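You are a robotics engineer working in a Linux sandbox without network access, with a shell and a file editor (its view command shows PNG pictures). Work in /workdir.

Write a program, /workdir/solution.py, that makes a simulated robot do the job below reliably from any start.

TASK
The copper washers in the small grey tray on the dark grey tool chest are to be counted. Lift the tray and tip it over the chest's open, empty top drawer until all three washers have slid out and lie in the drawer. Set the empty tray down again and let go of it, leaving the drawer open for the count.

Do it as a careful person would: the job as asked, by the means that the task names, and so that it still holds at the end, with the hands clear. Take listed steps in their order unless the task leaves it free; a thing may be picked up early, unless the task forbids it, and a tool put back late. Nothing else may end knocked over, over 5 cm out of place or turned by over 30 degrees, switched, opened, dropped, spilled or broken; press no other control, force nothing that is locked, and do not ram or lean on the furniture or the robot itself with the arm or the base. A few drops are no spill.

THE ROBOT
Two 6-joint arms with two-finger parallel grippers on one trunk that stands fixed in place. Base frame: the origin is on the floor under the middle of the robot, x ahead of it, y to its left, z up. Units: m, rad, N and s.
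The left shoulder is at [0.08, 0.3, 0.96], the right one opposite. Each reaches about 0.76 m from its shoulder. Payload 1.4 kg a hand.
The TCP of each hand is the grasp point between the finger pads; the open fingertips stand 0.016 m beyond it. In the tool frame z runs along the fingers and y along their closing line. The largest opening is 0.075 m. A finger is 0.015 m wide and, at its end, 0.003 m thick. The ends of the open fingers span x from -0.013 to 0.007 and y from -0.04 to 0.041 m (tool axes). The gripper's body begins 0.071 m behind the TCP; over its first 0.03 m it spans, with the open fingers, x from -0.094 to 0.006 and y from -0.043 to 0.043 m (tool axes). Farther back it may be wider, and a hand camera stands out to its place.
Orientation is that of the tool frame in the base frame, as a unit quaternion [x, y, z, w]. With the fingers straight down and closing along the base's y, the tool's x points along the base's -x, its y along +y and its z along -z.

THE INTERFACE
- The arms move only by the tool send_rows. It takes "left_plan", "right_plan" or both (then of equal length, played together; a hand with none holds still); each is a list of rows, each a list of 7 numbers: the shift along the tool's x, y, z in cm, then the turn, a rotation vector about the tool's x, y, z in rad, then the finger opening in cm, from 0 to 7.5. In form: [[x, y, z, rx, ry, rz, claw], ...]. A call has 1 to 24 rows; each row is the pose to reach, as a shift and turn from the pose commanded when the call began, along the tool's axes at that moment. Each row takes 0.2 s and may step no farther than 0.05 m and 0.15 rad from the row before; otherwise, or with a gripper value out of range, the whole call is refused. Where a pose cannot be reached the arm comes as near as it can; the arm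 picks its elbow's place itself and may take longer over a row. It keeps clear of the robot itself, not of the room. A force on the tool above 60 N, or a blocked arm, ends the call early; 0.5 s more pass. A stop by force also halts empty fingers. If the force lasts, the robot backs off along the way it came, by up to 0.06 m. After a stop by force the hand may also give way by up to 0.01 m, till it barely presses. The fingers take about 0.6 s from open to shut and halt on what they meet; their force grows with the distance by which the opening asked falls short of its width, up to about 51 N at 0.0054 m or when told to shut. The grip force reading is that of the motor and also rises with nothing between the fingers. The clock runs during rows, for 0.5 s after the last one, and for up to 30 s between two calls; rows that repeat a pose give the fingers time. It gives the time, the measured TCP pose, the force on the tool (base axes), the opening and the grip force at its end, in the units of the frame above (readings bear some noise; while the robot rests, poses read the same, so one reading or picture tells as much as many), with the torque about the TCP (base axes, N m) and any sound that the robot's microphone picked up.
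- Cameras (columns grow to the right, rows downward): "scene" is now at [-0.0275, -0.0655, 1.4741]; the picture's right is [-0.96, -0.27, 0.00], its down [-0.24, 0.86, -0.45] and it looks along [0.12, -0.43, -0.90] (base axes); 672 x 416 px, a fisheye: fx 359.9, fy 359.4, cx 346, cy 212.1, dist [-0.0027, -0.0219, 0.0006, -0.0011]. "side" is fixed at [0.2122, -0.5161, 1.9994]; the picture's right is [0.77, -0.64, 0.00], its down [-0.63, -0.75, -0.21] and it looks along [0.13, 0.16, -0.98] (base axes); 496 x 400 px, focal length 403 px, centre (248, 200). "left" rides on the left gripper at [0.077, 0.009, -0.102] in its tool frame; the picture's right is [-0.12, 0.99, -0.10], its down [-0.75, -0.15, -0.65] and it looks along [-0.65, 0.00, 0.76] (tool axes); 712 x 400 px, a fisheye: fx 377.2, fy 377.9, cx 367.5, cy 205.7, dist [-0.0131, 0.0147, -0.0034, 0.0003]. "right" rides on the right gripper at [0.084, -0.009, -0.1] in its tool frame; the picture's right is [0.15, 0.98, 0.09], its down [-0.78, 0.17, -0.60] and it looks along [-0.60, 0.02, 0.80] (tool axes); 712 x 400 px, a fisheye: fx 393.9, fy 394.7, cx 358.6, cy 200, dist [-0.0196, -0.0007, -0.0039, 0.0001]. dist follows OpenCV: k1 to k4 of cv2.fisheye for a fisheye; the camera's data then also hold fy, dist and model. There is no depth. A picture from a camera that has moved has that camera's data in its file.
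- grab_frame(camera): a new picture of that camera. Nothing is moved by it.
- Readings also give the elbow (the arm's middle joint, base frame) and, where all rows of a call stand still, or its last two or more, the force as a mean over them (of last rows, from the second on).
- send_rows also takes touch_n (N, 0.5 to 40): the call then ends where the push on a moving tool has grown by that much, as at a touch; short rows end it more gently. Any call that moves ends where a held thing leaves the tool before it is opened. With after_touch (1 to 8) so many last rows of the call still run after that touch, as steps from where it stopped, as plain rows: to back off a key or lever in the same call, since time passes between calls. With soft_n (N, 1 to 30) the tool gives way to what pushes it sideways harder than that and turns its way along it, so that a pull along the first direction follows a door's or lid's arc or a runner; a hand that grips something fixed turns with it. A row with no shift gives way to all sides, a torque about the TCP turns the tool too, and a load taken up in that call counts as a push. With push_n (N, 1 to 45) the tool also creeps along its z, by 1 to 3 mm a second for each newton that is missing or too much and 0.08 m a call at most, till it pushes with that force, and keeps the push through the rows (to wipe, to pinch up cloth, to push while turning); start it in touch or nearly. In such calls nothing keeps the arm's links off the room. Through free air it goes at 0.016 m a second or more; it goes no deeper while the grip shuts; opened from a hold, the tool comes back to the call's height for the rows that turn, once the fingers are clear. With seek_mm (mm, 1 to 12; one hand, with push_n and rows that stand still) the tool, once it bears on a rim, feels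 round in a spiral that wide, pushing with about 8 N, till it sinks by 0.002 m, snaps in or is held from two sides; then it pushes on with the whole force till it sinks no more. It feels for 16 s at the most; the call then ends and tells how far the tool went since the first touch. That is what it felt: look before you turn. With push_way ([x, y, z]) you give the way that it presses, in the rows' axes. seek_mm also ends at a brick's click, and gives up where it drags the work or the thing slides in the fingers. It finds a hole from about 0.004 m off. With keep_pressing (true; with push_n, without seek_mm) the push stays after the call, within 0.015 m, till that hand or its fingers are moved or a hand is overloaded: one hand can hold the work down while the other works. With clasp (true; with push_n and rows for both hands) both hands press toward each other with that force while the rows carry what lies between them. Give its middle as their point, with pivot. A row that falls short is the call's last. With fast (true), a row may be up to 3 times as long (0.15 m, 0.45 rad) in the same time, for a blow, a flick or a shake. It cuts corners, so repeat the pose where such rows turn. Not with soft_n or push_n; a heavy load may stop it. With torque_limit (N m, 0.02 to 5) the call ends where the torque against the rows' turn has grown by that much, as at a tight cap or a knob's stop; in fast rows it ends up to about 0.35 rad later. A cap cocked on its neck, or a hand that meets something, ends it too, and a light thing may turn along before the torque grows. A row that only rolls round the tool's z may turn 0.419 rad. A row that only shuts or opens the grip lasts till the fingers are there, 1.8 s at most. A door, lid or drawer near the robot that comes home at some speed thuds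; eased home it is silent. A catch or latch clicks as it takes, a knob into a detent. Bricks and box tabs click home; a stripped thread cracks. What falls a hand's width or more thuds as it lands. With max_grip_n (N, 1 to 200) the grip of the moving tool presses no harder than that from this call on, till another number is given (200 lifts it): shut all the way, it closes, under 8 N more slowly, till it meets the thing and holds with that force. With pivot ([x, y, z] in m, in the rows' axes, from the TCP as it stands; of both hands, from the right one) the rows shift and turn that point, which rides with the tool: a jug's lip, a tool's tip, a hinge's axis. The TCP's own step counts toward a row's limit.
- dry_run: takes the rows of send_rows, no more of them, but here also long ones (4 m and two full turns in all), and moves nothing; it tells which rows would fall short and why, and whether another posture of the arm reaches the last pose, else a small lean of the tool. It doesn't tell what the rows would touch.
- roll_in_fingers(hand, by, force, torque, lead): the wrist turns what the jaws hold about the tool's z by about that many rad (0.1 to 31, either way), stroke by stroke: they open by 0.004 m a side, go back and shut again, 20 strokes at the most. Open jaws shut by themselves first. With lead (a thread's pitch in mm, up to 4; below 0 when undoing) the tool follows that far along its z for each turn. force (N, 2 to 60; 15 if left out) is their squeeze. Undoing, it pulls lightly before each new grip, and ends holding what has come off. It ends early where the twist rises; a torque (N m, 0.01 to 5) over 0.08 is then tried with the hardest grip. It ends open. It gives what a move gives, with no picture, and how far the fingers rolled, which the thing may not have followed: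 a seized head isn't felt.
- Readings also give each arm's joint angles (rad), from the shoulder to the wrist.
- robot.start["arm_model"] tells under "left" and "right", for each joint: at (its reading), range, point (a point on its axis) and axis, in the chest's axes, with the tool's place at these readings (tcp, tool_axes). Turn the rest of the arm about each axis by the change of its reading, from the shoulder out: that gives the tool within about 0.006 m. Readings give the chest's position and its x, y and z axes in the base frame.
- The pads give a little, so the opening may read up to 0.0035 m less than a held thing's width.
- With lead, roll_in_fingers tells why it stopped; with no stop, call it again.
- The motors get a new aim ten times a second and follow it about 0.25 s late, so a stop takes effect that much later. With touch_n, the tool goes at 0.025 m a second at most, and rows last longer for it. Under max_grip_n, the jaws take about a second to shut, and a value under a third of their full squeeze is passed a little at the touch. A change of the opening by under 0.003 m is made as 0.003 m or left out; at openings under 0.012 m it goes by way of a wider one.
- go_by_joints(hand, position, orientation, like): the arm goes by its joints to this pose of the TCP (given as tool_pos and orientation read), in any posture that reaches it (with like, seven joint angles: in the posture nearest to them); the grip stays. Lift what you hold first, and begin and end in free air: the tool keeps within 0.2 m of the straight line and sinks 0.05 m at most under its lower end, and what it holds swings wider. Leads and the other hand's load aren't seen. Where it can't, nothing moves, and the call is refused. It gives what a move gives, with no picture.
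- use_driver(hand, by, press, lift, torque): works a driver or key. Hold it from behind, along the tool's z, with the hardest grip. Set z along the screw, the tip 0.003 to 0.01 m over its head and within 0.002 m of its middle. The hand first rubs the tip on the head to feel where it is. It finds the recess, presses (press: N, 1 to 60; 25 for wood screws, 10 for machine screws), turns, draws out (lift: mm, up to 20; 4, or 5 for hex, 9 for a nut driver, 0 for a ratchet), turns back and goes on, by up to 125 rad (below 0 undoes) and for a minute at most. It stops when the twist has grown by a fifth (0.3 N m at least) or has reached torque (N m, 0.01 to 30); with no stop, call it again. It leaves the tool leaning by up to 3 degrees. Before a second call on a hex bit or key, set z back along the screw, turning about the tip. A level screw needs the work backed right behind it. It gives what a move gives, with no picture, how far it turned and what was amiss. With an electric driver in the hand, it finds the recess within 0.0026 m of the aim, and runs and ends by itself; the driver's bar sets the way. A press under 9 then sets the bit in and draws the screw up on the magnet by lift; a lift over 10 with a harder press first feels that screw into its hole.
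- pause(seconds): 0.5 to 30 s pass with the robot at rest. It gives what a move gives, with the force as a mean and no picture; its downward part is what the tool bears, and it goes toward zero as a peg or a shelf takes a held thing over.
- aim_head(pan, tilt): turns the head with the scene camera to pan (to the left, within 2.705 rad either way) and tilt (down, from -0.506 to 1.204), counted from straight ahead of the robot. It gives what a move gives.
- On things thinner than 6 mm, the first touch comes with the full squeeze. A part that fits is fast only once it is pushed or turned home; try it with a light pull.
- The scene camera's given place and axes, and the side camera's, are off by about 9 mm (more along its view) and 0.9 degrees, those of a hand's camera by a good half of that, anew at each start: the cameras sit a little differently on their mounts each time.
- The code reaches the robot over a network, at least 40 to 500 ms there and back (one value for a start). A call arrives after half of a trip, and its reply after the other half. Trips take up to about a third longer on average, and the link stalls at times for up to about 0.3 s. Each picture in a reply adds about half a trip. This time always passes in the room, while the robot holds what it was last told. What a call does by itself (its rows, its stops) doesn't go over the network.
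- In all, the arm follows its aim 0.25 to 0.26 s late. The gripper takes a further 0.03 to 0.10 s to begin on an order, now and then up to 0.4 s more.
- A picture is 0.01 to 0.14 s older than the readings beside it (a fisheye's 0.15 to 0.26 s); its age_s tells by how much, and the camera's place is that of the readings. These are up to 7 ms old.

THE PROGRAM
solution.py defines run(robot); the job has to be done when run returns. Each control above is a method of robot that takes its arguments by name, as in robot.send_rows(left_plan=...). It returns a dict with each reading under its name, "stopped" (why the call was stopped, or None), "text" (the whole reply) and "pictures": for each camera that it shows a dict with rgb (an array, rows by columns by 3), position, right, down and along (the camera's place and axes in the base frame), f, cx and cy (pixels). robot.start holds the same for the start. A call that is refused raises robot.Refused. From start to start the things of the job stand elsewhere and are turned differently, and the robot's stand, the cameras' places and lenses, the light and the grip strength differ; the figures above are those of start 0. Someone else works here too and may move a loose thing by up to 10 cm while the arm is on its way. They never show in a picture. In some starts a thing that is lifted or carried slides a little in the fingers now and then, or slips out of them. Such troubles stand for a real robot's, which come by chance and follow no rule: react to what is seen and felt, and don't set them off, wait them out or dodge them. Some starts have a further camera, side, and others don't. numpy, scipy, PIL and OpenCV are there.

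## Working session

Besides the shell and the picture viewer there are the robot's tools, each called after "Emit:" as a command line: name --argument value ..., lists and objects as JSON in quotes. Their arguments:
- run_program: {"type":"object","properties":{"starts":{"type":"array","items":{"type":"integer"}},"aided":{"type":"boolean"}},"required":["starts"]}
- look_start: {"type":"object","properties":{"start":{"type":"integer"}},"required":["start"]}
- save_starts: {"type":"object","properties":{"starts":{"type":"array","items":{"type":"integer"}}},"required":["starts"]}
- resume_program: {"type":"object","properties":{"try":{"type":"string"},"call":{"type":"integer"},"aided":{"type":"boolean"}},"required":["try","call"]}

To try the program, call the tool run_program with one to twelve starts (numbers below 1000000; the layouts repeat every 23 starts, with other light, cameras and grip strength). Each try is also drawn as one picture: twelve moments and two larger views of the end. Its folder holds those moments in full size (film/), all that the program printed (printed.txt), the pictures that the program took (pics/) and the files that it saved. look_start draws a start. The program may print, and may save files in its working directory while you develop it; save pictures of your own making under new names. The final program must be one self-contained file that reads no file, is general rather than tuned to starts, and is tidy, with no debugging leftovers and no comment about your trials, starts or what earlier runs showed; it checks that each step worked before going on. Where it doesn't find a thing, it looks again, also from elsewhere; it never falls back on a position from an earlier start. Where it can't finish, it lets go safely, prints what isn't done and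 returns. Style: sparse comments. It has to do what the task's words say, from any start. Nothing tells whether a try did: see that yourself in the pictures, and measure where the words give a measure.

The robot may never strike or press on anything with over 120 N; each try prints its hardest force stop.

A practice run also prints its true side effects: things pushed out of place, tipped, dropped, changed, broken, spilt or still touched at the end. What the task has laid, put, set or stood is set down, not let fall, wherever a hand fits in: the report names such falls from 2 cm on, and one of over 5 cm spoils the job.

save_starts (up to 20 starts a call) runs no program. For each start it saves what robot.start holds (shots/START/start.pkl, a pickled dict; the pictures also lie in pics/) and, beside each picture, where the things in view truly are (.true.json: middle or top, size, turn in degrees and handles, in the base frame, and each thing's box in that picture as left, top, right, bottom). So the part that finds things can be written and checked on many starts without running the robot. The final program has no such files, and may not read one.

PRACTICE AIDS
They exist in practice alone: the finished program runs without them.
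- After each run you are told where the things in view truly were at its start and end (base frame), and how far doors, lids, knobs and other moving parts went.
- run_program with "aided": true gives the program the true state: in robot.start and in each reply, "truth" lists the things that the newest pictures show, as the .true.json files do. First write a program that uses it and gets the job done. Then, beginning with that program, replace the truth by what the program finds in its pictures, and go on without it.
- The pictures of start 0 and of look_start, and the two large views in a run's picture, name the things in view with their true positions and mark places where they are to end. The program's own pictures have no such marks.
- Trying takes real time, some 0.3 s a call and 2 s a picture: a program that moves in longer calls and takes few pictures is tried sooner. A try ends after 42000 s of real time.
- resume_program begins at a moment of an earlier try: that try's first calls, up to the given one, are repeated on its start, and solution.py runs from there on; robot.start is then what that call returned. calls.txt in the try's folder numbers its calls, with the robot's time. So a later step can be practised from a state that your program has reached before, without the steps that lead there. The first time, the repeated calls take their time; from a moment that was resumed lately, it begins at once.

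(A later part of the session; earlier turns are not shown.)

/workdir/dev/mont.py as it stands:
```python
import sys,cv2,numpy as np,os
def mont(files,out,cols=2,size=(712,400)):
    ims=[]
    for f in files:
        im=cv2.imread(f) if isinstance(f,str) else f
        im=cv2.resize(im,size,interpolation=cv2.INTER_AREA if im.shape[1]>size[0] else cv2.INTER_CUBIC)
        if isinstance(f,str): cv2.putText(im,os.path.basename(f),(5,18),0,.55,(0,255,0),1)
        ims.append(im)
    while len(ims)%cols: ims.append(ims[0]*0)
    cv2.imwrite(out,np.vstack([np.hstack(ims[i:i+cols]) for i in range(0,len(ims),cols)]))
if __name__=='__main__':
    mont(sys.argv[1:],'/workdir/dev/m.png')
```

View /workdir/dev/m.png

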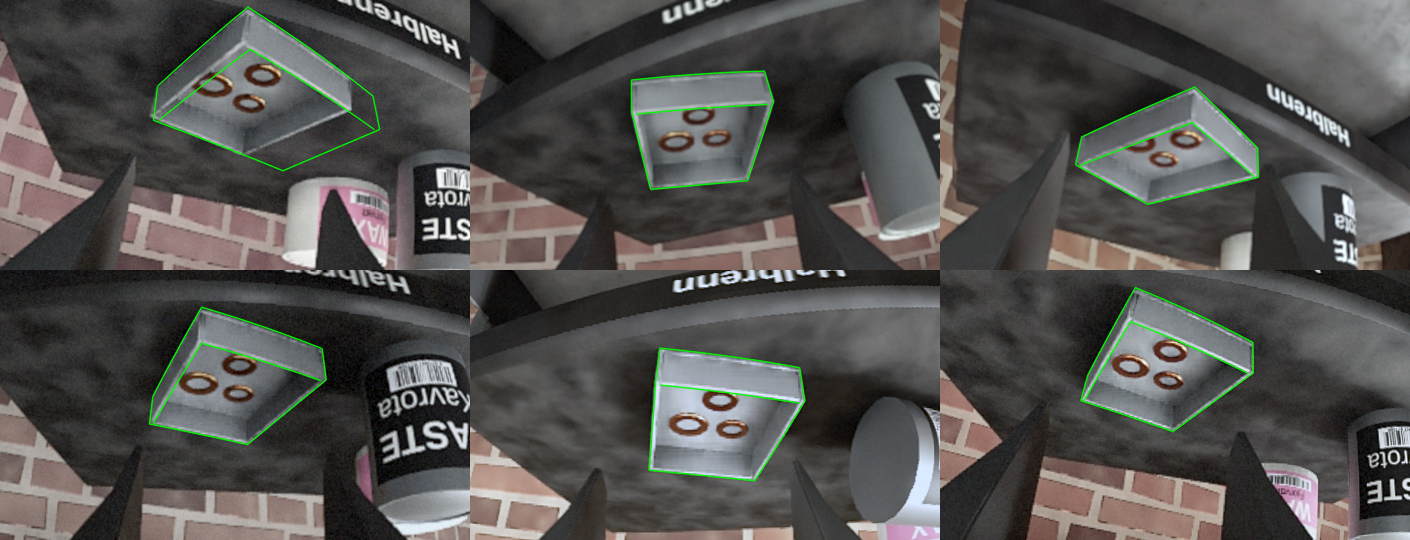

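```bash
cd /workdir; ls . src dev runs; wc -l src/* dev/*.py; cat src/10_base.py src/20_kin.py
```

```text
.:
dev
pics
runs
shots
solution.py
src
start0

dev:
arm0.py
cam.py
chestfits.pkl
exp1.py
exp2.py
exp3.py
exp4.py
exp5.py
geo0.py
kin.py
lib.py
m.png
m0.png
m1.png
m2.png
mont.py
plan0.py
s1.py
s2.py
summ.py
t_chest.py
t_chest2.py
t_tray.py

runs:
003_start3
004_start0
005_start0
006_start3
007_start0
007_start6
008_start0
008_start1
008_start11
008_start2
008_start20
008_start4
008_start5
008_start8

src:
10_base.py
20_kin.py
30_picture.py
40_chest.py
45_mask.py
50_tray.py
  106 src/10_base.py
   73 src/20_kin.py
  153 src/30_picture.py
   58 src/40_chest.py
    7 src/45_mask.py
   66 src/50_tray.py
   53 dev/arm0.py
   43 dev/cam.py
   35 dev/exp1.py
   21 dev/exp2.py
   49 dev/exp3.py
   10 dev/exp4.py
   93 dev/exp5.py
   24 dev/geo0.py
   84 dev/kin.py
   29 dev/lib.py
   12 dev/mont.py
   28 dev/plan0.py
   22 dev/s1.py
   14 dev/s2.py
    7 dev/summ.py
    6 dev/t_chest.py
    8 dev/t_chest2.py
   12 dev/t_tray.py
 1013 total
"""Tip the washers out of the grey tray into the open top drawer, then set the tray down again."""
from types import SimpleNamespace

import cv2
import numpy as np
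from scipy.spatial.transform import Rotation

UP = np.array([0.0, 0.0, 1.0])
MOVING = [0, 1, 3, 4, 5, 6]

# Tray frame: origin under its middle, x along its long walls.
TRAY_HALF = np.array([0.065, 0.05])
TRAY_HEIGHT = 0.03
TRAY_WALL = 0.003
TRAY_CORNERS = np.array([[x * TRAY_HALF[0], y * TRAY_HALF[1], z] for z in (0, TRAY_HEIGHT)
                         for x, y in ((-1, -1), (1, -1), (1, 1), (-1, 1))])
WASHERS = 3

# Chest frame: origin at the middle of the top's front edge, y into the chest.
TOP_HALF, TOP_DEPTH = 0.303, 0.435
DRAWER_HALF = 0.24
DRAWER_FLOOR, DRAWER_SIDE, DRAWER_FRONT = -0.151, -0.06, -0.05
BENCH_HEIGHT = 0.84  # where the search for the top begins

# The plate that carries the arms, in the base frame.
PLATE = np.array([[-0.08, -0.41, 0.845], [0.155, 0.41, 0.895]])


def rotation(vector):
    return Rotation.from_rotvec(vector).as_matrix()


def rotation_vector(matrix):
    return Rotation.from_matrix(matrix).as_rotvec()


def yawed(angle):
    return rotation(np.multiply.outer(angle, UP))


def heading(yaw):
    return np.stack([np.cos(yaw), np.sin(yaw), np.zeros_like(yaw)], -1)


def bearing(vector):
    return np.arctan2(vector[..., 1], vector[..., 0])


def wrap(angle, period=2 * np.pi):
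    return (angle + period / 2) % period - period / 2


def dot(a, b):
    return (a * b).sum(-1)


def norm(vector):
    return np.linalg.norm(vector, axis=-1)


class Pose:
    """A rigid placement, or a batch of them along the leading axes."""

    def __init__(self, pos, rot=np.eye(3)):
        self.pos, self.rot = np.asarray(pos, float), np.asarray(rot, float)

    def __matmul__(self, other):
        return Pose(self.pos + (self.rot @ other.pos[..., None])[..., 0], self.rot @ other.rot)

    def __getitem__(self, index):
        return Pose(self.pos[index], self.rot[index])

    def inverse(self):
        back = np.swapaxes(self.rot, -1, -2)
        return Pose(-(back @ self.pos[..., None])[..., 0], back)

    def place(self, points):
        return self.pos[..., None, :] + np.asarray(points) @ np.swapaxes(self.rot, -1, -2)

    def local(self, points):
        return (points - self.pos) @ self.rot

    def shifted(self, by):
        return Pose(self.pos + by, self.rot)

    def toward(self, other, share):
        turn = rotation(share * rotation_vector(other.rot @ self.rot.T))
        return Pose(self.pos + share * (other.pos - self.pos), turn @ self.rot)

    def distance(self, other):
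        return norm(other.pos - self.pos), norm(rotation_vector(other.rot @ self.rot.T))

    @property
    def yaw(self):
        return bearing(self.rot[..., 0])

    @property
    def tilt(self):
        return np.arccos(np.clip(self.rot[..., 2, 2], -1, 1))


def tool_axes(yaw, lean):
    """Fingers leaning from straight down toward the yaw, closing level, the camera beneath."""
    z = heading(yaw) * np.sin(lean) - UP * np.cos(lean)
    y = heading(yaw + np.pi / 2)
    return np.stack([np.cross(y, z), y, z], -1)
# Balls (x, y, z, radius) that cover the hand behind its fingertips, in the tool frame.
HAND_BALLS = np.array([(-0.018, 0, -0.028, 0.022), (-0.075, 0, -0.095, 0.02), (0.04, 0, -0.118, 0.008)]
                      + [(x, y, -0.068, 0.022) for x in (-0.078, -0.044, -0.01) for y in (-0.027, 0.027)]
                      + [(-0.044, 0, z, 0.033) for z in (-0.1, -0.13, -0.165)])


class Kinematics:
    """Closed-form model of one arm: a yaw joint, three pitch joints, then wrist swing and roll."""

    def __init__(self, start, hand):
        model = start["arm_model"][hand]
        self.axes = np.array(model["axis"])[MOVING]
        self.axes /= norm(self.axes)[:, None]
        self.points = np.array(model["point"])[MOVING] + start["chest position"]
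        self.at = np.array(model["at"])[MOVING]
        self.low, self.high = np.array(model["range"])[MOVING].T
        self.tool = Pose(np.add(model["tcp"], start["chest position"]),
                         Rotation.from_matrix(np.transpose(model["tool_axes"])).as_matrix())
        self.camera = np.array([0.088, 0.0, -0.112])
        points, axes = self.points, self.axes
        across = axes[1]
        out = np.cross(across, UP)
        meet = np.linalg.lstsq(np.c_[axes[4], -axes[5]], points[5] - points[4], rcond=None)[0]
        wrist = points[5] + meet[1] * axes[5]
        chain = np.diff([*points[1:4], wrist], axis=0)
        self.base = np.r_[points[0, :2], points[1, 2]]
        self.offset = (points[1] - points[0]) @ out
        self.links = np.hypot(chain @ out, chain[:, 2])
        self.wrist = self.tool.local(wrist)
        self.signs = np.sign([axes[0, 2], *(-axes[1:4] @ across),
                              axes[4] @ np.cross(chain[2], across), axes[5] @ self.tool.rot[:, 2]])
        self.zero = np.zeros(6)
        self.zero = self.at - self.solve(self.tool).joints

    def pose(self, joints):
        pose = self.tool
        for i in reversed(range(6)):
            turn = rotation(self.axes[i] * (joints[i] - self.at[i]))
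            pose = Pose(self.points[i] - turn @ self.points[i], turn) @ pose
        return pose

    def solve(self, tool):
        """The posture for each tool pose: joints, their slack, the spare reach and balls that cover the arm."""
        upper, fore, short = self.links
        wrist = tool.pos + tool.rot @ self.wrist
        yaw = bearing(wrist - self.base)
        out, across = heading(yaw), heading(yaw + np.pi / 2)

        def raised(angle):
            return out * np.cos(angle)[..., None] + UP * np.sin(angle)[..., None]

        x, z = tool.rot[..., 0], tool.rot[..., 2]
        pitch = wrap(np.arctan2(z[..., 2], dot(z, out)) + 1) - 1
        link = raised(pitch)
        hinge = np.cross(across, link)
        swing = np.arcsin(np.clip(dot(z, across), -1, 1))
        roll = np.arctan2(dot(np.cross(hinge, x), z), dot(hinge, x))
        shoulder, knuckle = self.base + self.offset * out, wrist - short * link
        span = knuckle - shoulder
        bend = np.arccos(np.clip((dot(span, span) - upper ** 2 - fore ** 2) / (2 * upper * fore), -1, 1))
        rise = np.arctan2(span[..., 2], dot(span, out)) + np.arctan2(fore * np.sin(bend), upper + fore * np.cos(bend))
        elbow = shoulder + upper * raised(rise)
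        joints = np.stack([yaw, rise, -bend, pitch - rise + bend, swing, roll], -1) * self.signs + self.zero

        hand = np.vstack([HAND_BALLS, [*self.camera, 0.017]])
        crook = elbow + 0.06 * raised(rise - bend + 1.33)
        arm = [(wrist - 0.06 * hinge, 0.042), (wrist - 0.055 * hinge - 0.045 * link, 0.04), (knuckle, 0.048),
               *[(knuckle + share * (crook - knuckle), 0.037) for share in (0.2, 0.4, 0.6, 0.8)], (elbow, 0.055)]
        return SimpleNamespace(
            joints=joints, spare=upper + fore - norm(span), shoulder=shoulder,
            slack=np.minimum(joints - self.low, self.high - joints).min(-1),
            balls=np.concatenate([tool.place(hand[:, :3]), np.stack([ball for ball, _ in arm], -2)], -2),
            radii=np.r_[hand[:, 3], [radius for _, radius in arm]])
```

```bash
cd /workdir; cat src/30_picture.py src/40_chest.py src/45_mask.py src/50_tray.py
```

```text
class Picture:
    def __init__(self, data):
        self.rgb = white_balanced(np.asarray(data["rgb"], np.float32))
        axes = np.array([data["right"], data["down"], data["along"]], float).T
        self.camera = Pose(data["position"], Rotation.from_matrix(axes).as_matrix())
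        self.focal = np.array([data["f"], data.get("fy", data["f"])], float)
        self.centre = np.array([data["cx"], data["cy"]], float)
        self.dist = data["dist"] if data.get("model") == "fisheye" else None
        self.clear = np.ones(self.rgb.shape[:2], np.float32)
        self.fields = {}

    def radius(self, angle):
        if self.dist is None:
            return np.tan(np.minimum(angle, 1.5))
        return angle * np.polyval([*self.dist[::-1], 1.0], np.minimum(angle, 1.2) ** 2)

    def project(self, points):
        local = self.camera.local(points)
        off = np.hypot(local[..., 0], local[..., 1]) + 1e-12
        scale = self.radius(np.arctan2(off, local[..., 2])) / off
        return local[..., :2] * scale[..., None] * self.focal + self.centre

    def hide(self, points):
        """Leave the convex outline of these points out of all searches."""
        hull = cv2.convexHull(np.round(self.project(points)).astype(np.int32))
        cv2.fillConvexPoly(self.clear, hull, 0.0)
        self.fields = {}

    def hide_balls(self, centres, radii):
        ring = heading(np.linspace(0, 2 * np.pi, 12, endpoint=False))
        ball = np.vstack([np.roll(ring, shift, axis=1) for shift in range(3)])
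        for centre, radius in zip(centres, radii):
            if self.camera.local(centre)[2] > radius:
                self.hide(centre + radius * ball)

    def colours(self, points):
        pixels = self.project(points)
        return sample(self.rgb, pixels), sample(self.clear, pixels)

    def edge_support(self, edges, blur):
        """For each edge (..., 2, 3), how well the picture steps from dark on its right to bright on its left."""
        if blur not in self.fields:
            self.fields[blur] = edge_field(self.rgb.mean(-1), self.clear, blur)
        share = np.linspace(0, 1, 17)[:, None]
        pixels = self.project(edges[..., :1, :] * (1 - share) + edges[..., 1:, :] * share)
        along = np.diff(pixels, axis=-2)
        slope = sample(self.fields[blur], pixels[..., :-1, :] + along / 2)
        across = slope[..., 0] * along[..., 1] - slope[..., 1] * along[..., 0]
        return (across / (norm(along) + 1e-6)).mean(-1)


def white_balanced(rgb):
    """Takes out the colour cast, read off the commonest near-grey."""
    pixels = blurred(rgb, 2)[::4, ::4].reshape(-1, 3)
    tints = np.log(pixels[(pixels.min(1) > 15) & (pixels.max(1) < 240)])
    tints -= tints.mean(1, keepdims=True)
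    cast = np.zeros(3)
    for width in (0.15, 0.1, 0.1, 0.06, 0.06, 0.06):
        weights = np.exp(-(norm(tints - cast) / width) ** 2)
        cast = weights @ tints / (weights.sum() + 1e-9)
    return rgb * np.exp(-cast).astype(np.float32)


def dullness(rgb):
    """1 for dark grey, 0 for anything bright or coloured."""
    high, low = rgb.max(-1), rgb.min(-1)
    return np.clip(2 - (high - low) / (0.15 * high + 4), 0, 1) * np.clip((150 - high) / 40, 0, 1)


def sample(image, pixels):
    grid = pixels.reshape(-1, pixels.shape[-2], 2).astype(np.float32)
    return cv2.remap(image, grid, None, cv2.INTER_LINEAR).reshape(pixels.shape[:-1] + image.shape[2:])


def blurred(image, sigma):
    return cv2.GaussianBlur(image, (0, 0), sigma)


def edge_field(grey, clear, blur):
    """Brightness gradient, relative to the local brightness and saturating at length 1."""
    down, right = np.gradient(blurred(grey, blur))
    gain = 2.5 * np.hypot(blur, 1.0) / (blurred(grey, 3 * blur + 1) + 10)
    slope = np.stack([right, down], -1) * gain[..., None]
    keep = cv2.erode(clear, np.ones((5, 5), np.uint8))
    return (slope * (keep / np.hypot(norm(slope), 0.4))[..., None]).astype(np.float32)


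def outline(corners):
    corners = np.asarray(corners, float)
    return np.stack([corners, np.roll(corners, -1, axis=0)], 1)


def place_edges(pose, edges):
    placed = pose.place(edges.reshape(*edges.shape[:-3], -1, 3))
    return placed.reshape(*placed.shape[:-2], -1, 2, 3)


def climb(score, start, spread, rounds=10, count=200):
    """Cross-entropy search for the parameters with the highest score."""
    random = np.random.default_rng(0)
    best = mean = np.asarray(start, float)
    cloud = np.diag(np.asarray(spread, float))
    for _ in range(rounds):
        trials = np.vstack([best, mean + random.normal(size=(count, len(cloud))) @ cloud])
        elite = trials[np.argsort(-score(trials))[:count // 10]]
        cloud = (elite - (mean + elite.mean(0)) / 2) / np.sqrt(len(elite)) * 1.15
        best, mean = elite[0], elite.mean(0)
    return best


def level_grid(middle, reach, step):
    ticks = np.arange(-round(reach / step), round(reach / step) + 1) * step
    x, y = np.meshgrid(ticks, ticks)
    return middle + np.stack([x, y, np.zeros_like(x)], -1)


class LevelView:
    """A picture redrawn on a level plane, where flat outlines can be searched by correlation."""

    def __init__(self, picture, middle, reach, step):
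        self.step, self.points = step, level_grid(middle, reach, step)
        fine = level_grid(middle, round(reach / step) * step, step / 3)
        rgb, clear = picture.colours(fine)
        self.field = edge_field(rgb.mean(-1), clear, 3.0)[::3, ::3]
        self.dull = blurred((dullness(rgb) - 0.5) * clear, 1.5)[::3, ::3].copy()

    def support(self, edges):
        """Mean edge support of the outline, set down at each point of the plane."""
        half = int(np.abs(edges[..., :2]).max() / self.step) + 2
        kernel = np.zeros((2 * half + 1, 2 * half + 1, 2), np.float32)
        for a, b in edges[..., :2] / self.step:
            count = int(2 * norm(b - a)) + 2
            cells = np.round(np.linspace(a, b, count)).astype(int) + half
            np.add.at(kernel, (cells[:, 1], cells[:, 0]), np.array([a[1] - b[1], b[0] - a[0]]) / count)
        kernel /= norm(np.diff(edges[..., :2], axis=1)).sum() / self.step
        return sum(cv2.filter2D(self.field[..., i].copy(), -1, kernel[..., i].copy(), borderType=cv2.BORDER_CONSTANT)
                   for i in range(2))

    def dull_within(self, corners):
        half = int(np.abs(corners[:, :2]).max() / self.step) + 2
        kernel = np.zeros((2 * half + 1, 2 * half + 1), np.float32)
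        cv2.fillConvexPoly(kernel, np.round(corners[:, :2] / self.step).astype(np.int32) + half, 1.0)
        return cv2.filter2D(self.dull, -1, kernel / kernel.sum(), borderType=cv2.BORDER_CONSTANT)


def peaks(scores, count, apart):
    """Indices (layer, row, column) of the best scores that lie some cells apart."""
    best, found = scores.max(0), []
    for _ in range(count):
        row, column = np.unravel_index(best.argmax(), best.shape)
        found.append((scores[:, row, column].argmax(), row, column))
        cv2.circle(best, (int(column), int(row)), apart, -1e3, -1)
    return found
TOP_EDGES = np.array([
    [[-TOP_HALF, 0, 0], [-TOP_HALF, TOP_DEPTH, 0]],
    [[-TOP_HALF, TOP_DEPTH, 0], [TOP_HALF, TOP_DEPTH, 0]],
    [[TOP_HALF, TOP_DEPTH, 0], [TOP_HALF, 0, 0]],
    [[0.2, 0, -0.04], [-0.2, 0, -0.04]],
    [[-TOP_HALF, 0, -0.005], [TOP_HALF, 0, -0.005]],
])
# The drawer's front panel, handle bar and sides, from the panel's inner face.
DRAWER_EDGES = np.concatenate([
    outline([[x, y, DRAWER_FRONT] for x, y in ((-0.25, -0.015), (0.25, -0.015), (0.25, 0), (-0.25, 0))]),
    outline([[x, y, -0.08] for x, y in ((-0.235, -0.053), (0.235, -0.053), (0.235, -0.037), (-0.235, -0.037))]),
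    [[[-0.245, 0, DRAWER_SIDE], [-0.245, 0.16, DRAWER_SIDE]], [[0.245, 0.16, DRAWER_SIDE], [0.245, 0, DRAWER_SIDE]]],
])
TOP_AREA = np.array([[-0.28, 0.02, 0], [0.28, 0.02, 0], [0.28, 0.41, 0], [-0.28, 0.41, 0]])
DRAWER_AREA = np.array([[-0.22, -0.15, 0], [0.22, -0.15, 0], [0.22, 0, 0], [-0.22, 0, 0]])


def fit_chest(picture, pose, gap):
    edges = np.concatenate([TOP_EDGES, DRAWER_EDGES])
    slides = np.arange(len(edges)) >= len(TOP_EDGES)
    weights = np.clip(norm(edges[:, 1] - edges[:, 0]), 0.04, 0.45)

    def support(trials, blur):
        opened = edges - np.multiply.outer(np.outer(trials[:, 4], slides), [[0, 1, 0]])
        poses = Pose(trials[:, :3], yawed(trials[:, 3]))
        return picture.edge_support(place_edges(poses, opened), blur)

    def score(trials, blur):
        return support(trials, blur) @ weights / weights.sum() - 0.01 * ((trials[:, 2] - pose.pos[2]) / 0.02) ** 2

    best = climb(lambda t: score(t, 2.0), [*pose.pos, pose.yaw, gap], [0.012, 0.012, 0.008, 0.025, 0.012], 6)
    best = climb(lambda t: score(t, 1.0), best, [0.004, 0.004, 0.004, 0.008, 0.004], 8)
    seen = support(best[None], 1.0)[0]
    quality = min(np.average(seen[part], weights=weights[part]) for part in (slides, ~slides))
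    return SimpleNamespace(pose=Pose(best[:3], yawed(best[3])), gap=best[4], quality=quality)


def find_chest(picture):
    """The chest's pose and the gap by which its top drawer stands open."""
    step = 0.01
    top = LevelView(picture, np.array([0, 0, BENCH_HEIGHT]), 1.5, step)
    rim = LevelView(picture, np.array([0, 0, BENCH_HEIGHT - 0.07]), 1.5, step)
    yaws, gaps = np.radians(np.arange(0, 360, 4)), np.arange(0.13, 0.32, step)
    scores, openings = [], []
    for yaw in yaws:
        turned = Pose(np.zeros(3), yawed(yaw))
        inward = turned.rot[:, 1]
        front = rim.support(place_edges(turned, DRAWER_EDGES))
        pulled = np.array([np.roll(front, np.round(gap * inward[1::-1] / step).astype(int), (0, 1)) for gap in gaps])
        facing = (top.points @ inward > 0.25) & (norm(top.points[..., :2]) < 1.15)
        parts = np.array([top.support(place_edges(turned, TOP_EDGES[:3])), pulled.max(0)])
        dull = np.minimum(top.dull_within(turned.place(TOP_AREA)), rim.dull_within(turned.place(DRAWER_AREA)))
        scores.append((parts.sum(0) + parts.min(0) + 3 * np.minimum(dull, 0.2)) * facing)
        openings.append(pulled.argmax(0).astype(np.uint8))
    scores = np.array(scores)
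    fits = [fit_chest(picture, Pose(top.points[row, column], yawed(yaws[i])), gaps[openings[i][row, column]])
            for i, row, column in peaks(scores, 3, 2) if scores[i, row, column] >= scores.max() - 0.25]
    return max(fits, key=lambda fit: fit.quality)
def hide_robot(picture, postures):
    (x0, y0, _), (x1, y1, z) = PLATE
    for y in np.arange(y0, y1 - 0.01, (y1 - y0) / 6):
        picture.hide(np.array([[x, y + side, z] for x in (x0 / 2, x1 + 0.012) for side in (0, (y1 - y0) / 6)]))
    for posture in postures:
        upper_arm = np.linspace(posture.shoulder - 0.03 * UP, posture.balls[-1], 7)
        picture.hide_balls([*posture.balls, *upper_arm], np.r_[posture.radii, [0.045] * 7] + 0.006)
def tray_edges(picture, pose):
    """The tray's silhouette from this camera, and the inner edges of its near rim."""
    pixels = picture.project(pose.place(TRAY_CORNERS)).astype(np.float32)
    hull = cv2.convexHull(pixels, clockwise=True, returnPoints=False).ravel()
    pairs = {frozenset(pair) for pair in zip(hull, np.roll(hull, -1))}
    rim = outline(TRAY_CORNERS[4:] - np.sign(TRAY_CORNERS[4:]) * [TRAY_WALL, TRAY_WALL, 0])[:, ::-1]
    from_above = pose.local(picture.camera.pos)[2] > TRAY_HEIGHT + 0.01
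    near = [from_above and frozenset((4 + i, 4 + (i + 1) % 4)) not in pairs for i in range(4)]
    return outline(TRAY_CORNERS[hull]), rim[near]


def fit_tray(picture, guess, modes, blurs):
    """Fits the tray's edges. Each mode is a likely error of the guess: a shift and a rotation vector."""
    def poses(trials):
        change = trials @ modes
        return Pose(guess.pos + change[..., :3], rotation(change[..., 3:]) @ guess.rot)

    best = np.zeros(len(modes))
    for blur in blurs:
        silhouette, rim = tray_edges(picture, poses(best))
        edges = np.concatenate([silhouette, rim])
        weights = np.sqrt(norm(np.diff(picture.project(place_edges(poses(best), edges)), axis=1))[:, 0])
        weights /= weights[:len(silhouette)].sum()

        def score(trials):
            return picture.edge_support(place_edges(poses(trials), edges), blur) @ weights - 0.003 * dot(trials, trials)

        best = climb(score, best, np.full(len(modes), (blur / blurs[0]) ** 0.8), 4 + 2 * len(modes))
    tray = poses(best)
    tray.quality = picture.edge_support(place_edges(tray, silhouette), blurs[-1]) @ weights[:len(silhouette)]
    return tray


def level_modes(shift, turn):
    return np.diag([shift, shift, 0, 0, 0, turn])[[0, 1, 5]]


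def free_modes(picture, guess, shift, depth, turn):
    sight = (guess.pos - picture.camera.pos) / norm(guess.pos - picture.camera.pos)
    modes = np.diag([shift, shift, shift, turn, turn, turn])
    modes[:3, :3] += (depth - shift) * np.outer(sight, sight)
    return modes


def find_tray(picture, middle, reach, from_hand):
    """The upright tray within reach of a point on the surface that it stands on."""
    view = LevelView(picture, middle + UP * TRAY_HEIGHT / 2, reach + 0.1, 0.005)
    eye = picture.camera.pos - middle - UP * TRAY_HEIGHT / 2
    shapes = [(yaw, scale) for yaw in np.radians(np.arange(0, 180, 7.5)) for scale in (0.88, 1.0, 1.14)
              if from_hand or scale == 1.0]
    scores = []
    for yaw, scale in shapes:
        pose = Pose(middle, yawed(yaw))
        edges = place_edges(pose, tray_edges(picture, pose)[0]) - middle - UP * TRAY_HEIGHT / 2
        scores.append(view.support(scale * (eye + (edges - eye) * eye[2] / (eye[2] - edges[..., 2:]))))
    scores = np.array(scores) - (norm((view.points - middle)[..., :2]) > reach)
    fits = []
    for i, row, column in peaks(scores, 4, 6):
        yaw, scale = shapes[i]
        pos = picture.camera.pos + (view.points[row, column] - picture.camera.pos) / scale - UP * TRAY_HEIGHT / 2
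        guess = Pose(pos, yawed(yaw))
        if from_hand:
            fits.append(fit_tray(picture, guess, free_modes(picture, guess, 0.005, 0.02, 0.06), (4.0, 2.0, 1.0)))
        else:
            fits.append(fit_tray(picture, guess, level_modes(0.005, 0.08), (1.5, 0.8)))
    return sorted(fits, key=lambda fit: -fit.quality)
```

```bash
cd /workdir; cat dev/lib.py dev/arm0.py dev/geo0.py dev/plan0.py dev/exp5.py
```

```text
import glob,json,pickle,time,sys,os
for _f in sorted(glob.glob('/workdir/src/*.py')): exec(compile(open(_f).read(),_f,'exec'))
from mont import mont
np.set_printoptions(precision=3,suppress=True,linewidth=200)
def load_start(s):
    d=pickle.load(open(f'/workdir/shots/{s}/start.pkl','rb')); T={}
    for k in range(s%23,200,23):
        for f in glob.glob(f'/workdir/shots/{k}/pics/*.true.json'):
            for t in json.load(open(f))['things']: T[t['name']]=t
    return d,T
def true_chest(T):
    di=T['grey chest first drawer inside']; yaw=np.radians(di['yaw']); now=T['grey chest first drawer']['now'] if 'grey chest first drawer' in T else .25
    return SimpleNamespace(pose=Pose(np.array(di['top'])+(now-.18)*heading(yaw+np.pi/2)+.151*UP,yawed(yaw)),gap=now-.015)
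def true_tray(t):
    if isinstance(t,list): t=[x for x in t if x['name']=='bolt tray'][0]
    return Pose(np.array(t['centre'])-.015*UP,yawed(np.radians(t['yaw'])))
def draw(im,pic,edges,col=(0,255,0),k=1,o=0):
    for a,b in edges.reshape(-1,2,3):
        uv=(pic.project(np.linspace(a,b,12))-o+.5)*k-.5; cv2.polylines(im,[np.round(uv*16).astype(np.int32)],False,col,1,cv2.LINE_AA,4)
    return im
def bgr(pic,g=.7): return (255*(np.clip(pic.rgb[...,::-1],0,255)/255)**g).astype(np.uint8).copy()
def load_data(png):
    d=json.load(open(png[:-4]+'.json')); d['rgb']=cv2.imread(png)[...,::-1].copy(); return d
def logs(pat):
    for f in sorted(glob.glob(f'/workdir/runs/{pat}/log.pkl')):
        yield int(f.split('start')[1].split('/')[0]),pickle.load(open(f,'rb'))
def tool_of(r,h): return Pose(r[h+'_tool_pos'],Rotation.from_quat(r[h+'_orientation']).as_matrix())
def scene_pic(data,start,reply):
    pic=Picture(data); hide_robot(pic,[Kinematics(start,h).solve(tool_of(reply,h)) for h in('left','right')]); return pic


import pickle
class Arm:
    def __init__(self, robot, hand):
        self.robot, self.hand = robot, hand
        self.kin = Kinematics(robot.start, hand)
        self.read(robot.start)
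        self.aim = self.pos, self.rot
        self.claw = 7.5

    def read(self, reply):
        self.reply = reply
        self.pos = np.array(reply[self.hand + "_tool_pos"])
        self.rot = Rot.from_quat(reply[self.hand + "_orientation"]).as_matrix()
        self.gap = reply[self.hand + "_finger_gap"]
        self.force = np.array(reply[self.hand + "_force"])

    def follow(self, poses, **options):
        for i in range(0, len(poses), 24):
            part = poses[i:i + 24]
            pos, rot = self.aim
            rows = [[*map(float, 100 * (p - pos) @ rot), *map(float, Rot.from_matrix(rot.T @ r).as_rotvec()), self.claw]
                    for p, r in part]
            self.read(self.robot.send_rows(**{self.hand + "_plan": rows}, **options))
            self.aim = part[-1]
            print(self.hand, self.reply['clock'], 'err', np.round(1000*(self.pos-self.aim[0]),1), np.round(np.degrees(Rot.from_matrix(self.rot@self.aim[1].T).as_rotvec()),1), self.force, self.gap, self.reply[self.hand+'_grasp_force'], self.reply['stopped'], list(self.reply['pictures']))

    def line(self, pos, rot=None, step=0.03, **options):
        p0, r0 = self.aim
        rot = r0 if rot is None else rot
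        rv = Rot.from_matrix(rot @ r0.T).as_rotvec()
        n = max(1, int(np.ceil(max(np.linalg.norm(pos - p0) / step, np.linalg.norm(rv) / 0.12))))
        self.follow([(p0 + t * (pos - p0), turn(rv, t) @ r0) for t in np.arange(1, n + 1) / n], **options)

    def swing(self, pos, rot):
        q0, q1 = self.kin.solve(*self.aim)[0], self.kin.solve(pos, rot)[0]
        print('goal', q1.round(2), self.kin.solve(pos, rot)[1], self.kin.slack(q1))
        for n in range(1, 200):
            poses = [self.kin.pose(q0 + t * (q1 - q0)) for t in np.arange(n + 1) / n]
            if all(np.linalg.norm(a[0] - b[0]) < 0.04 and Rot.from_matrix(a[1].T @ b[1]).magnitude() < 0.13 for a, b in zip(poses, poses[1:])):
                break
        self.follow(poses[1:])

    def grip(self, claw, **options):
        self.claw = claw
        self.follow([self.aim] * 3, **options)

def tool_axes(yaw, lean):
    u = heading(yaw)
    z = u * np.sin(lean) - UP * np.cos(lean)
    y = heading(yaw + np.pi / 2)
    return np.stack([np.cross(y, z), y, z], -1)
from cam import *
def tool_axes(yaw, lean):
    z = heading(yaw) * np.sin(lean) - UP * np.cos(lean)
    y = heading(yaw + np.pi / 2)
    return np.stack([np.cross(y, z), y, z], -1)
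HAND=np.array([(0,0,.004,.012),(-.015,0,-.025,.022)]+[(x,y,-.068,.022) for x in(-.078,-.044,-.01) for y in(-.027,.027)]+[(-.075,0,-.095,.02)]+[(-.044,0,z,.033) for z in(-.1,-.13,-.165)]+[(.088,0,-.11,.02),(.04,0,-.118,.008)])
TRAY=np.array([(x,y,z) for x in(-.065,0,.065) for y in(-.05,0,.05) for z in(0,.03)])
def spheres(kin,p,R):
    q,spare,J=kin.solve(p,R)
    sh,el,kn,wr=np.moveaxis(J,-2,0)
    link=(wr-kn)/kin.links[2]; across=np.cross(UP,sh-kin.base)/kin.offset; hinge=np.cross(across,link)
    C=np.concatenate([p[...,None,:]+HAND[:,:3]@np.swapaxes(R,-1,-2),np.stack([wr-.06*hinge,wr-.055*hinge-.045*link,kn,.75*kn+.25*el,.5*kn+.5*el,.25*kn+.75*el,el],-2)],-2)
    return q,spare,C,np.r_[HAND[:,3],.042,.04,.048,.035,.035,.04,.055]
def boxd(P,lo,hi):
    d=np.maximum(np.array(lo)-P,P-np.array(hi)); return np.linalg.norm(np.maximum(d,0),axis=-1)+np.minimum(d.max(-1),0)
def world(T,kin):
    di=T['grey chest first drawer inside']; yaw=np.radians(di['yaw']); c=np.array(di['top']); now=T['grey chest first drawer']['now'] if 'grey chest first drawer' in T else .25
    R=turn(UP,yaw)
    def f(P,floor=True):
        L=(P-c)@R; L[...,0]=np.abs(L[...,0])
        ds=[boxd(L,(-1,now-.19,-1),(.305,1,.151)),boxd(L,(.238,-.18,-1),(.25,1,.09)),boxd(L,(-1,-.22,-1),(.25,-.165,.1)),boxd(P,(-.1,-.39,.84),(.16,.39,.895)),boxd(P,kin.base-(.05,.05,.1),kin.base+(.06,.05,.05))]
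        if floor: ds.append(L[...,2])
        return np.min(ds,0)
    return c,R,now,f

def plan_pour(kin,c,Rd,now,f,g,G,side,q0,tips,lipz=0.03,seed=0):
    rng=np.random.default_rng(seed)
    lip=np.array([.065,-side*.05,.03])
    lo=np.array([-np.pi,0.1,-.17,-.12,lipz]);hi=np.array([np.pi,np.pi/2,.17,now-.23,.25])
    def ev(X,theta):
        dirn=heading(-side*X[:,1]); Rt=Rd@turn(UP,X[:,0])@Rot.from_rotvec(np.cross(UP,dirn)*theta).as_matrix()
        pt=c+X[:,2:]@Rd.T-Rt@lip
        q,spare,C,r=spheres(kin,pt+Rt@g,Rt@G)
        cl=np.minimum((f(C)-r).min(-1),f(pt[:,None]+TRAY@np.swapaxes(Rt,-1,-2),False).min(-1))
        cost=(np.maximum(0,.04-cl)/.01)**2+(np.maximum(0,.25-kin.slack(q))/.08)**2+(np.maximum(0,.02-spare)/.005)**2
        if theta>1.4: cost+=((X[:,4]-lipz)/.012)**2
        return q,cost,cl
    pools=[]
    for th in tips:
        h=hi.copy(); h[4]=lipz+.06 if th>1.4 else .25
        X=rng.uniform(lo,h,(6000,5)); pools.append(X[np.argsort(ev(X,th)[1])[:400]])
    for it in range(14):
        E=[ev(X,th) for X,th in zip(pools,tips)]
        tot,prev,back=np.zeros(1),q0[None],[]
        for q,cost,_ in E:
            m=tot[None]+3*((q[:,None]-prev[None])**2).sum(-1); back.append(m.argmin(1)); tot=m.min(1)+cost; prev=q
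        i=tot.argmin(); idx=[]
        for b in back[::-1]: idx.insert(0,i); i=b[i]
        best=[X[i] for X,i in zip(pools,idx)]; Q=np.array([e[0][i] for e,i in zip(E,idx)]); cl=np.array([e[2][i] for e,i in zip(E,idx)])
        sc=np.array([.3,.3,.04,.03,.02])*.82**it; common=rng.normal(size=(300,5))*sc; common[0]=0
        pools=[np.clip(b+common,lo-[9,0,0,0,0],hi+[9,0,0,0,0]) for b in best]
    return tot.min(),np.array(best),Q,cl

def settle(A, pos, rot, tol=.003, n=4):
    for _ in range(n):
        e = pos - A.pos
        if abs(e[2]) < tol and np.linalg.norm(e) < 2*tol: break
        A.line(A.aim[0] + e, rot @ A.rot.T @ A.aim[1], step=.012)

def run(robot):
    log = []
    try: job(robot, log)
    finally: pickle.dump(log, open('log.pkl', 'wb'))

def job(robot, log):
    T = {t['name']: t for t in robot.start['truth']}
    tray = T['bolt tray']; tc = np.array(tray['centre']); top = tray['foot_top_z'][0]
    hand = 'left' if tc[1] > .1 else 'right'
    A = Arm(robot, hand); B = Arm(robot, 'left' if hand == 'right' else 'right')
    kin = A.kin
    c, Rd, now, f = world(T, kin)
    def look(tag, cam):
        r = robot.grab_frame(camera=cam)
        log.append(dict(tag=tag, cam=cam, hand=hand, pic=r['pictures'][cam], truth=r['truth'], reply={k: v for k, v in A.reply.items() if k not in ('pictures', 'truth')}, model=robot.start['arm_model']))
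        t = [t for t in r['truth'] if t['name'] == 'bolt tray'][0]
        print(tag, A.reply['clock'], t['centre'], t['yaw'], t['tilt'], 'rel', np.round(1000*(t['centre'] - A.pos) @ A.rot), A.gap, [w['centre'][2] for w in r['truth'] if w['name'] == 'sealing washer'])
        return np.array(t['centre']), np.radians(t['yaw'])
    bearing = np.arctan2(tc[1], tc[0])
    for arm in (B, A):
        arm.line(np.r_[arm.pos[:2], max(1.0, arm.pos[2] + .02)], tool_axes(np.array(0.), .2))
        sg = np.sign(arm.kin.base[1])
        if arm is A and abs(bearing) > .7:
            y = np.array(-sg*.7); arm.swing(arm.kin.base + .36*heading(y) + [0,0,.03], tool_axes(y, .4))
        else:
            y = np.array(sg*.4); arm.swing(arm.kin.base + .22*heading(y) + [0,0,.1], tool_axes(y, .5))
    robot.aim_head(pan=float(bearing), tilt=0.85)
    tc, yaw = look('survey', 'scene')
    az = np.arctan2(*(tc - kin.base)[1::-1]); rot = tool_axes(az, np.radians(32))
    for back in np.arange(.13, .3, .01):
        p = np.r_[tc[:2], top + .14] - back*heading(az); q, sp, _ = kin.solve(p, rot)
        if sp > .02 and kin.slack(q) > .1: break
    A.swing(p, rot)
    tc, yaw = look('far', hand)
    side = -1
    g = np.array([-.03, side*.0485, .025])
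    A.claw = 3.0
    for k in range(3):
        Rt = turn(UP, yaw); gp = np.r_[tc[:2], top] + Rt@g
        alpha = np.radians(60 if (gp - c) @ Rd[:,1] - (now - .19) < .085 else 48)
        G = tool_axes(np.array(0.), alpha); rot = Rt@G
        print('alpha', np.degrees(alpha), 'spare', kin.solve(gp, rot)[1])
        A.swing(gp + [0,0,.08] - .04*Rt[:,0], rot)
        A.line(gp + [0,0,.05], step=.012); settle(A, gp + [0,0,.045], rot, .005, 1)
        t2, y2 = look('above', hand)
        if np.linalg.norm(t2 - tc) < .005:
            settle(A, gp, rot, .002)
            t2, y2 = look('at', hand)
            if np.linalg.norm(t2 - tc) < .005: break
            A.line(gp + [0,0,.08])
        tc, yaw = t2, y2
    A.grip(0)
    gp, rot = A.pos, A.rot
    look('shut', hand)
    A.line(gp + [0,0,.05], rot, step=.012); settle(A, gp + [0,0,.04], rot, .008, 1)
    look('lift', hand)
    out = gp + [0,0,.06] - .17*Rd[:,1]
    A.line(out, rot, step=.025)
    look('out', hand); look('outs', 'scene')
    if A.gap < .0012: return
    q0 = kin.solve(out, rot)[0]
    tips = np.radians([20,45,70,90,100,108,116,124])
    cost, X, Q, cl = plan_pour(kin, c, Rd, now, f, g, G, side, q0, tips, .04)
    print('cost', cost.round(1), cl.min().round(3), np.degrees(X[-4:,1]).round())
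    for t, q in zip(tips, Q):
        A.swing(*kin.pose(q))
        if t > 1.7: print(round(np.degrees(t)), [(w['centre'][2], w['tilt']) for w in A.reply['truth'] if w['name'] in ('sealing washer', 'bolt tray')])
        if A.gap < .0012: look('lost', 'scene'); return
    look('tipped', hand)
    for q in [*Q[-2::-1], q0]:
        A.swing(*kin.pose(q))
        if A.gap < .0012: look('lost', 'scene'); return
    look('back', hand); look('backs', 'scene')
    A.line(gp + [0,0,.06], step=.025)
    settle(A, gp, rot, .002, 3)
    look('down', hand)
    A.grip(3.0)
    A.line(gp + [0,0,.08], step=.015)
    arm = A
    A.swing(p, tool_axes(az, np.radians(32)))
    look('endfar', hand)
    if abs(bearing) > .7:
        y = np.array(-sg*.7); arm.swing(arm.kin.base + .36*heading(y) + [0,0,.03], tool_axes(y, .4))
    else:
        y = np.array(sg*.4); arm.swing(arm.kin.base + .22*heading(y) + [0,0,.1], tool_axes(y, .5))
    look('end', 'scene')
```

```bash
cd /workdir; cat dev/t_tray.py dev/mont.py; ls runs/008_start1 runs/008_start1/pics; python dev/mont.py runs/008_start1/pics/*.png
```

```text
from lib import *
out=[]
for s,log in logs('008*'):
    d,T=load_start(s); tc=true_chest(T)
    for e in log:
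        if e['tag'] in('survey','end','far','endfar'):
            tt=true_tray(e['truth']); hand=e['cam']!='scene'; t=time.time()
            if hand: pic=Picture(e['pic']); F=find_tray(pic,tt.pos+[.02,-.02,.01],.13,True)
            else: pic=scene_pic(e['pic'],d,e['reply']); F=find_tray(pic,tc.pose.place([[0,.2,0]])[0],.33,False)
            f=F[0]; print(s,e['tag'],(1000*tt.local(f.pos)).round(),np.degrees([wrap(f.yaw-tt.yaw,np.pi),f.tilt]).round(1),[round(x.quality,2) for x in F],round(time.time()-t,1))
            if e['tag']=='far': out.append(draw(bgr(pic),pic,place_edges(f,np.concatenate(tray_edges(pic,f))))[:270,150:620])
mont(out[:6],'m.png',3,(470,270))
import sys,cv2,numpy as np,os
def mont(files,out,cols=2,size=(712,400)):
    ims=[]
    for f in files:
        im=cv2.imread(f) if isinstance(f,str) else f
        im=cv2.resize(im,size,interpolation=cv2.INTER_AREA if im.shape[1]>size[0] else cv2.INTER_CUBIC)
        if isinstance(f,str): cv2.putText(im,os.path.basename(f),(5,18),0,.55,(0,255,0),1)
        ims.append(im)
    while len(ims)%cols: ims.append(ims[0]*0)
    cv2.imwrite(out,np.vstack([np.hstack(ims[i:i+cols]) for i in range(0,len(ims),cols)]))
if __name__=='__main__':
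    mont(sys.argv[1:],'/workdir/dev/m.png')
runs/008_start1:
calls.txt
film
film.png
log.pkl
pics
printed.txt
solution.py

runs/008_start1/pics:
000_left.json
000_left.png
000_right.json
000_right.png
000_scene.json
000_scene.png
000_side.json
000_side.png
008_scene.json
008_scene.png
010_left.json
010_left.png
015_left.json
015_left.png
019_left.json
019_left.png
021_left.json
021_left.png
025_left.json
025_left.png
027_left.json
027_left.png
028_scene.json
028_scene.png
039_left.json
039_left.png
050_left.json
050_left.png
051_scene.json
051_scene.png
057_left.json
057_left.png
062_left.json
062_left.png
065_scene.json
065_scene.png
```

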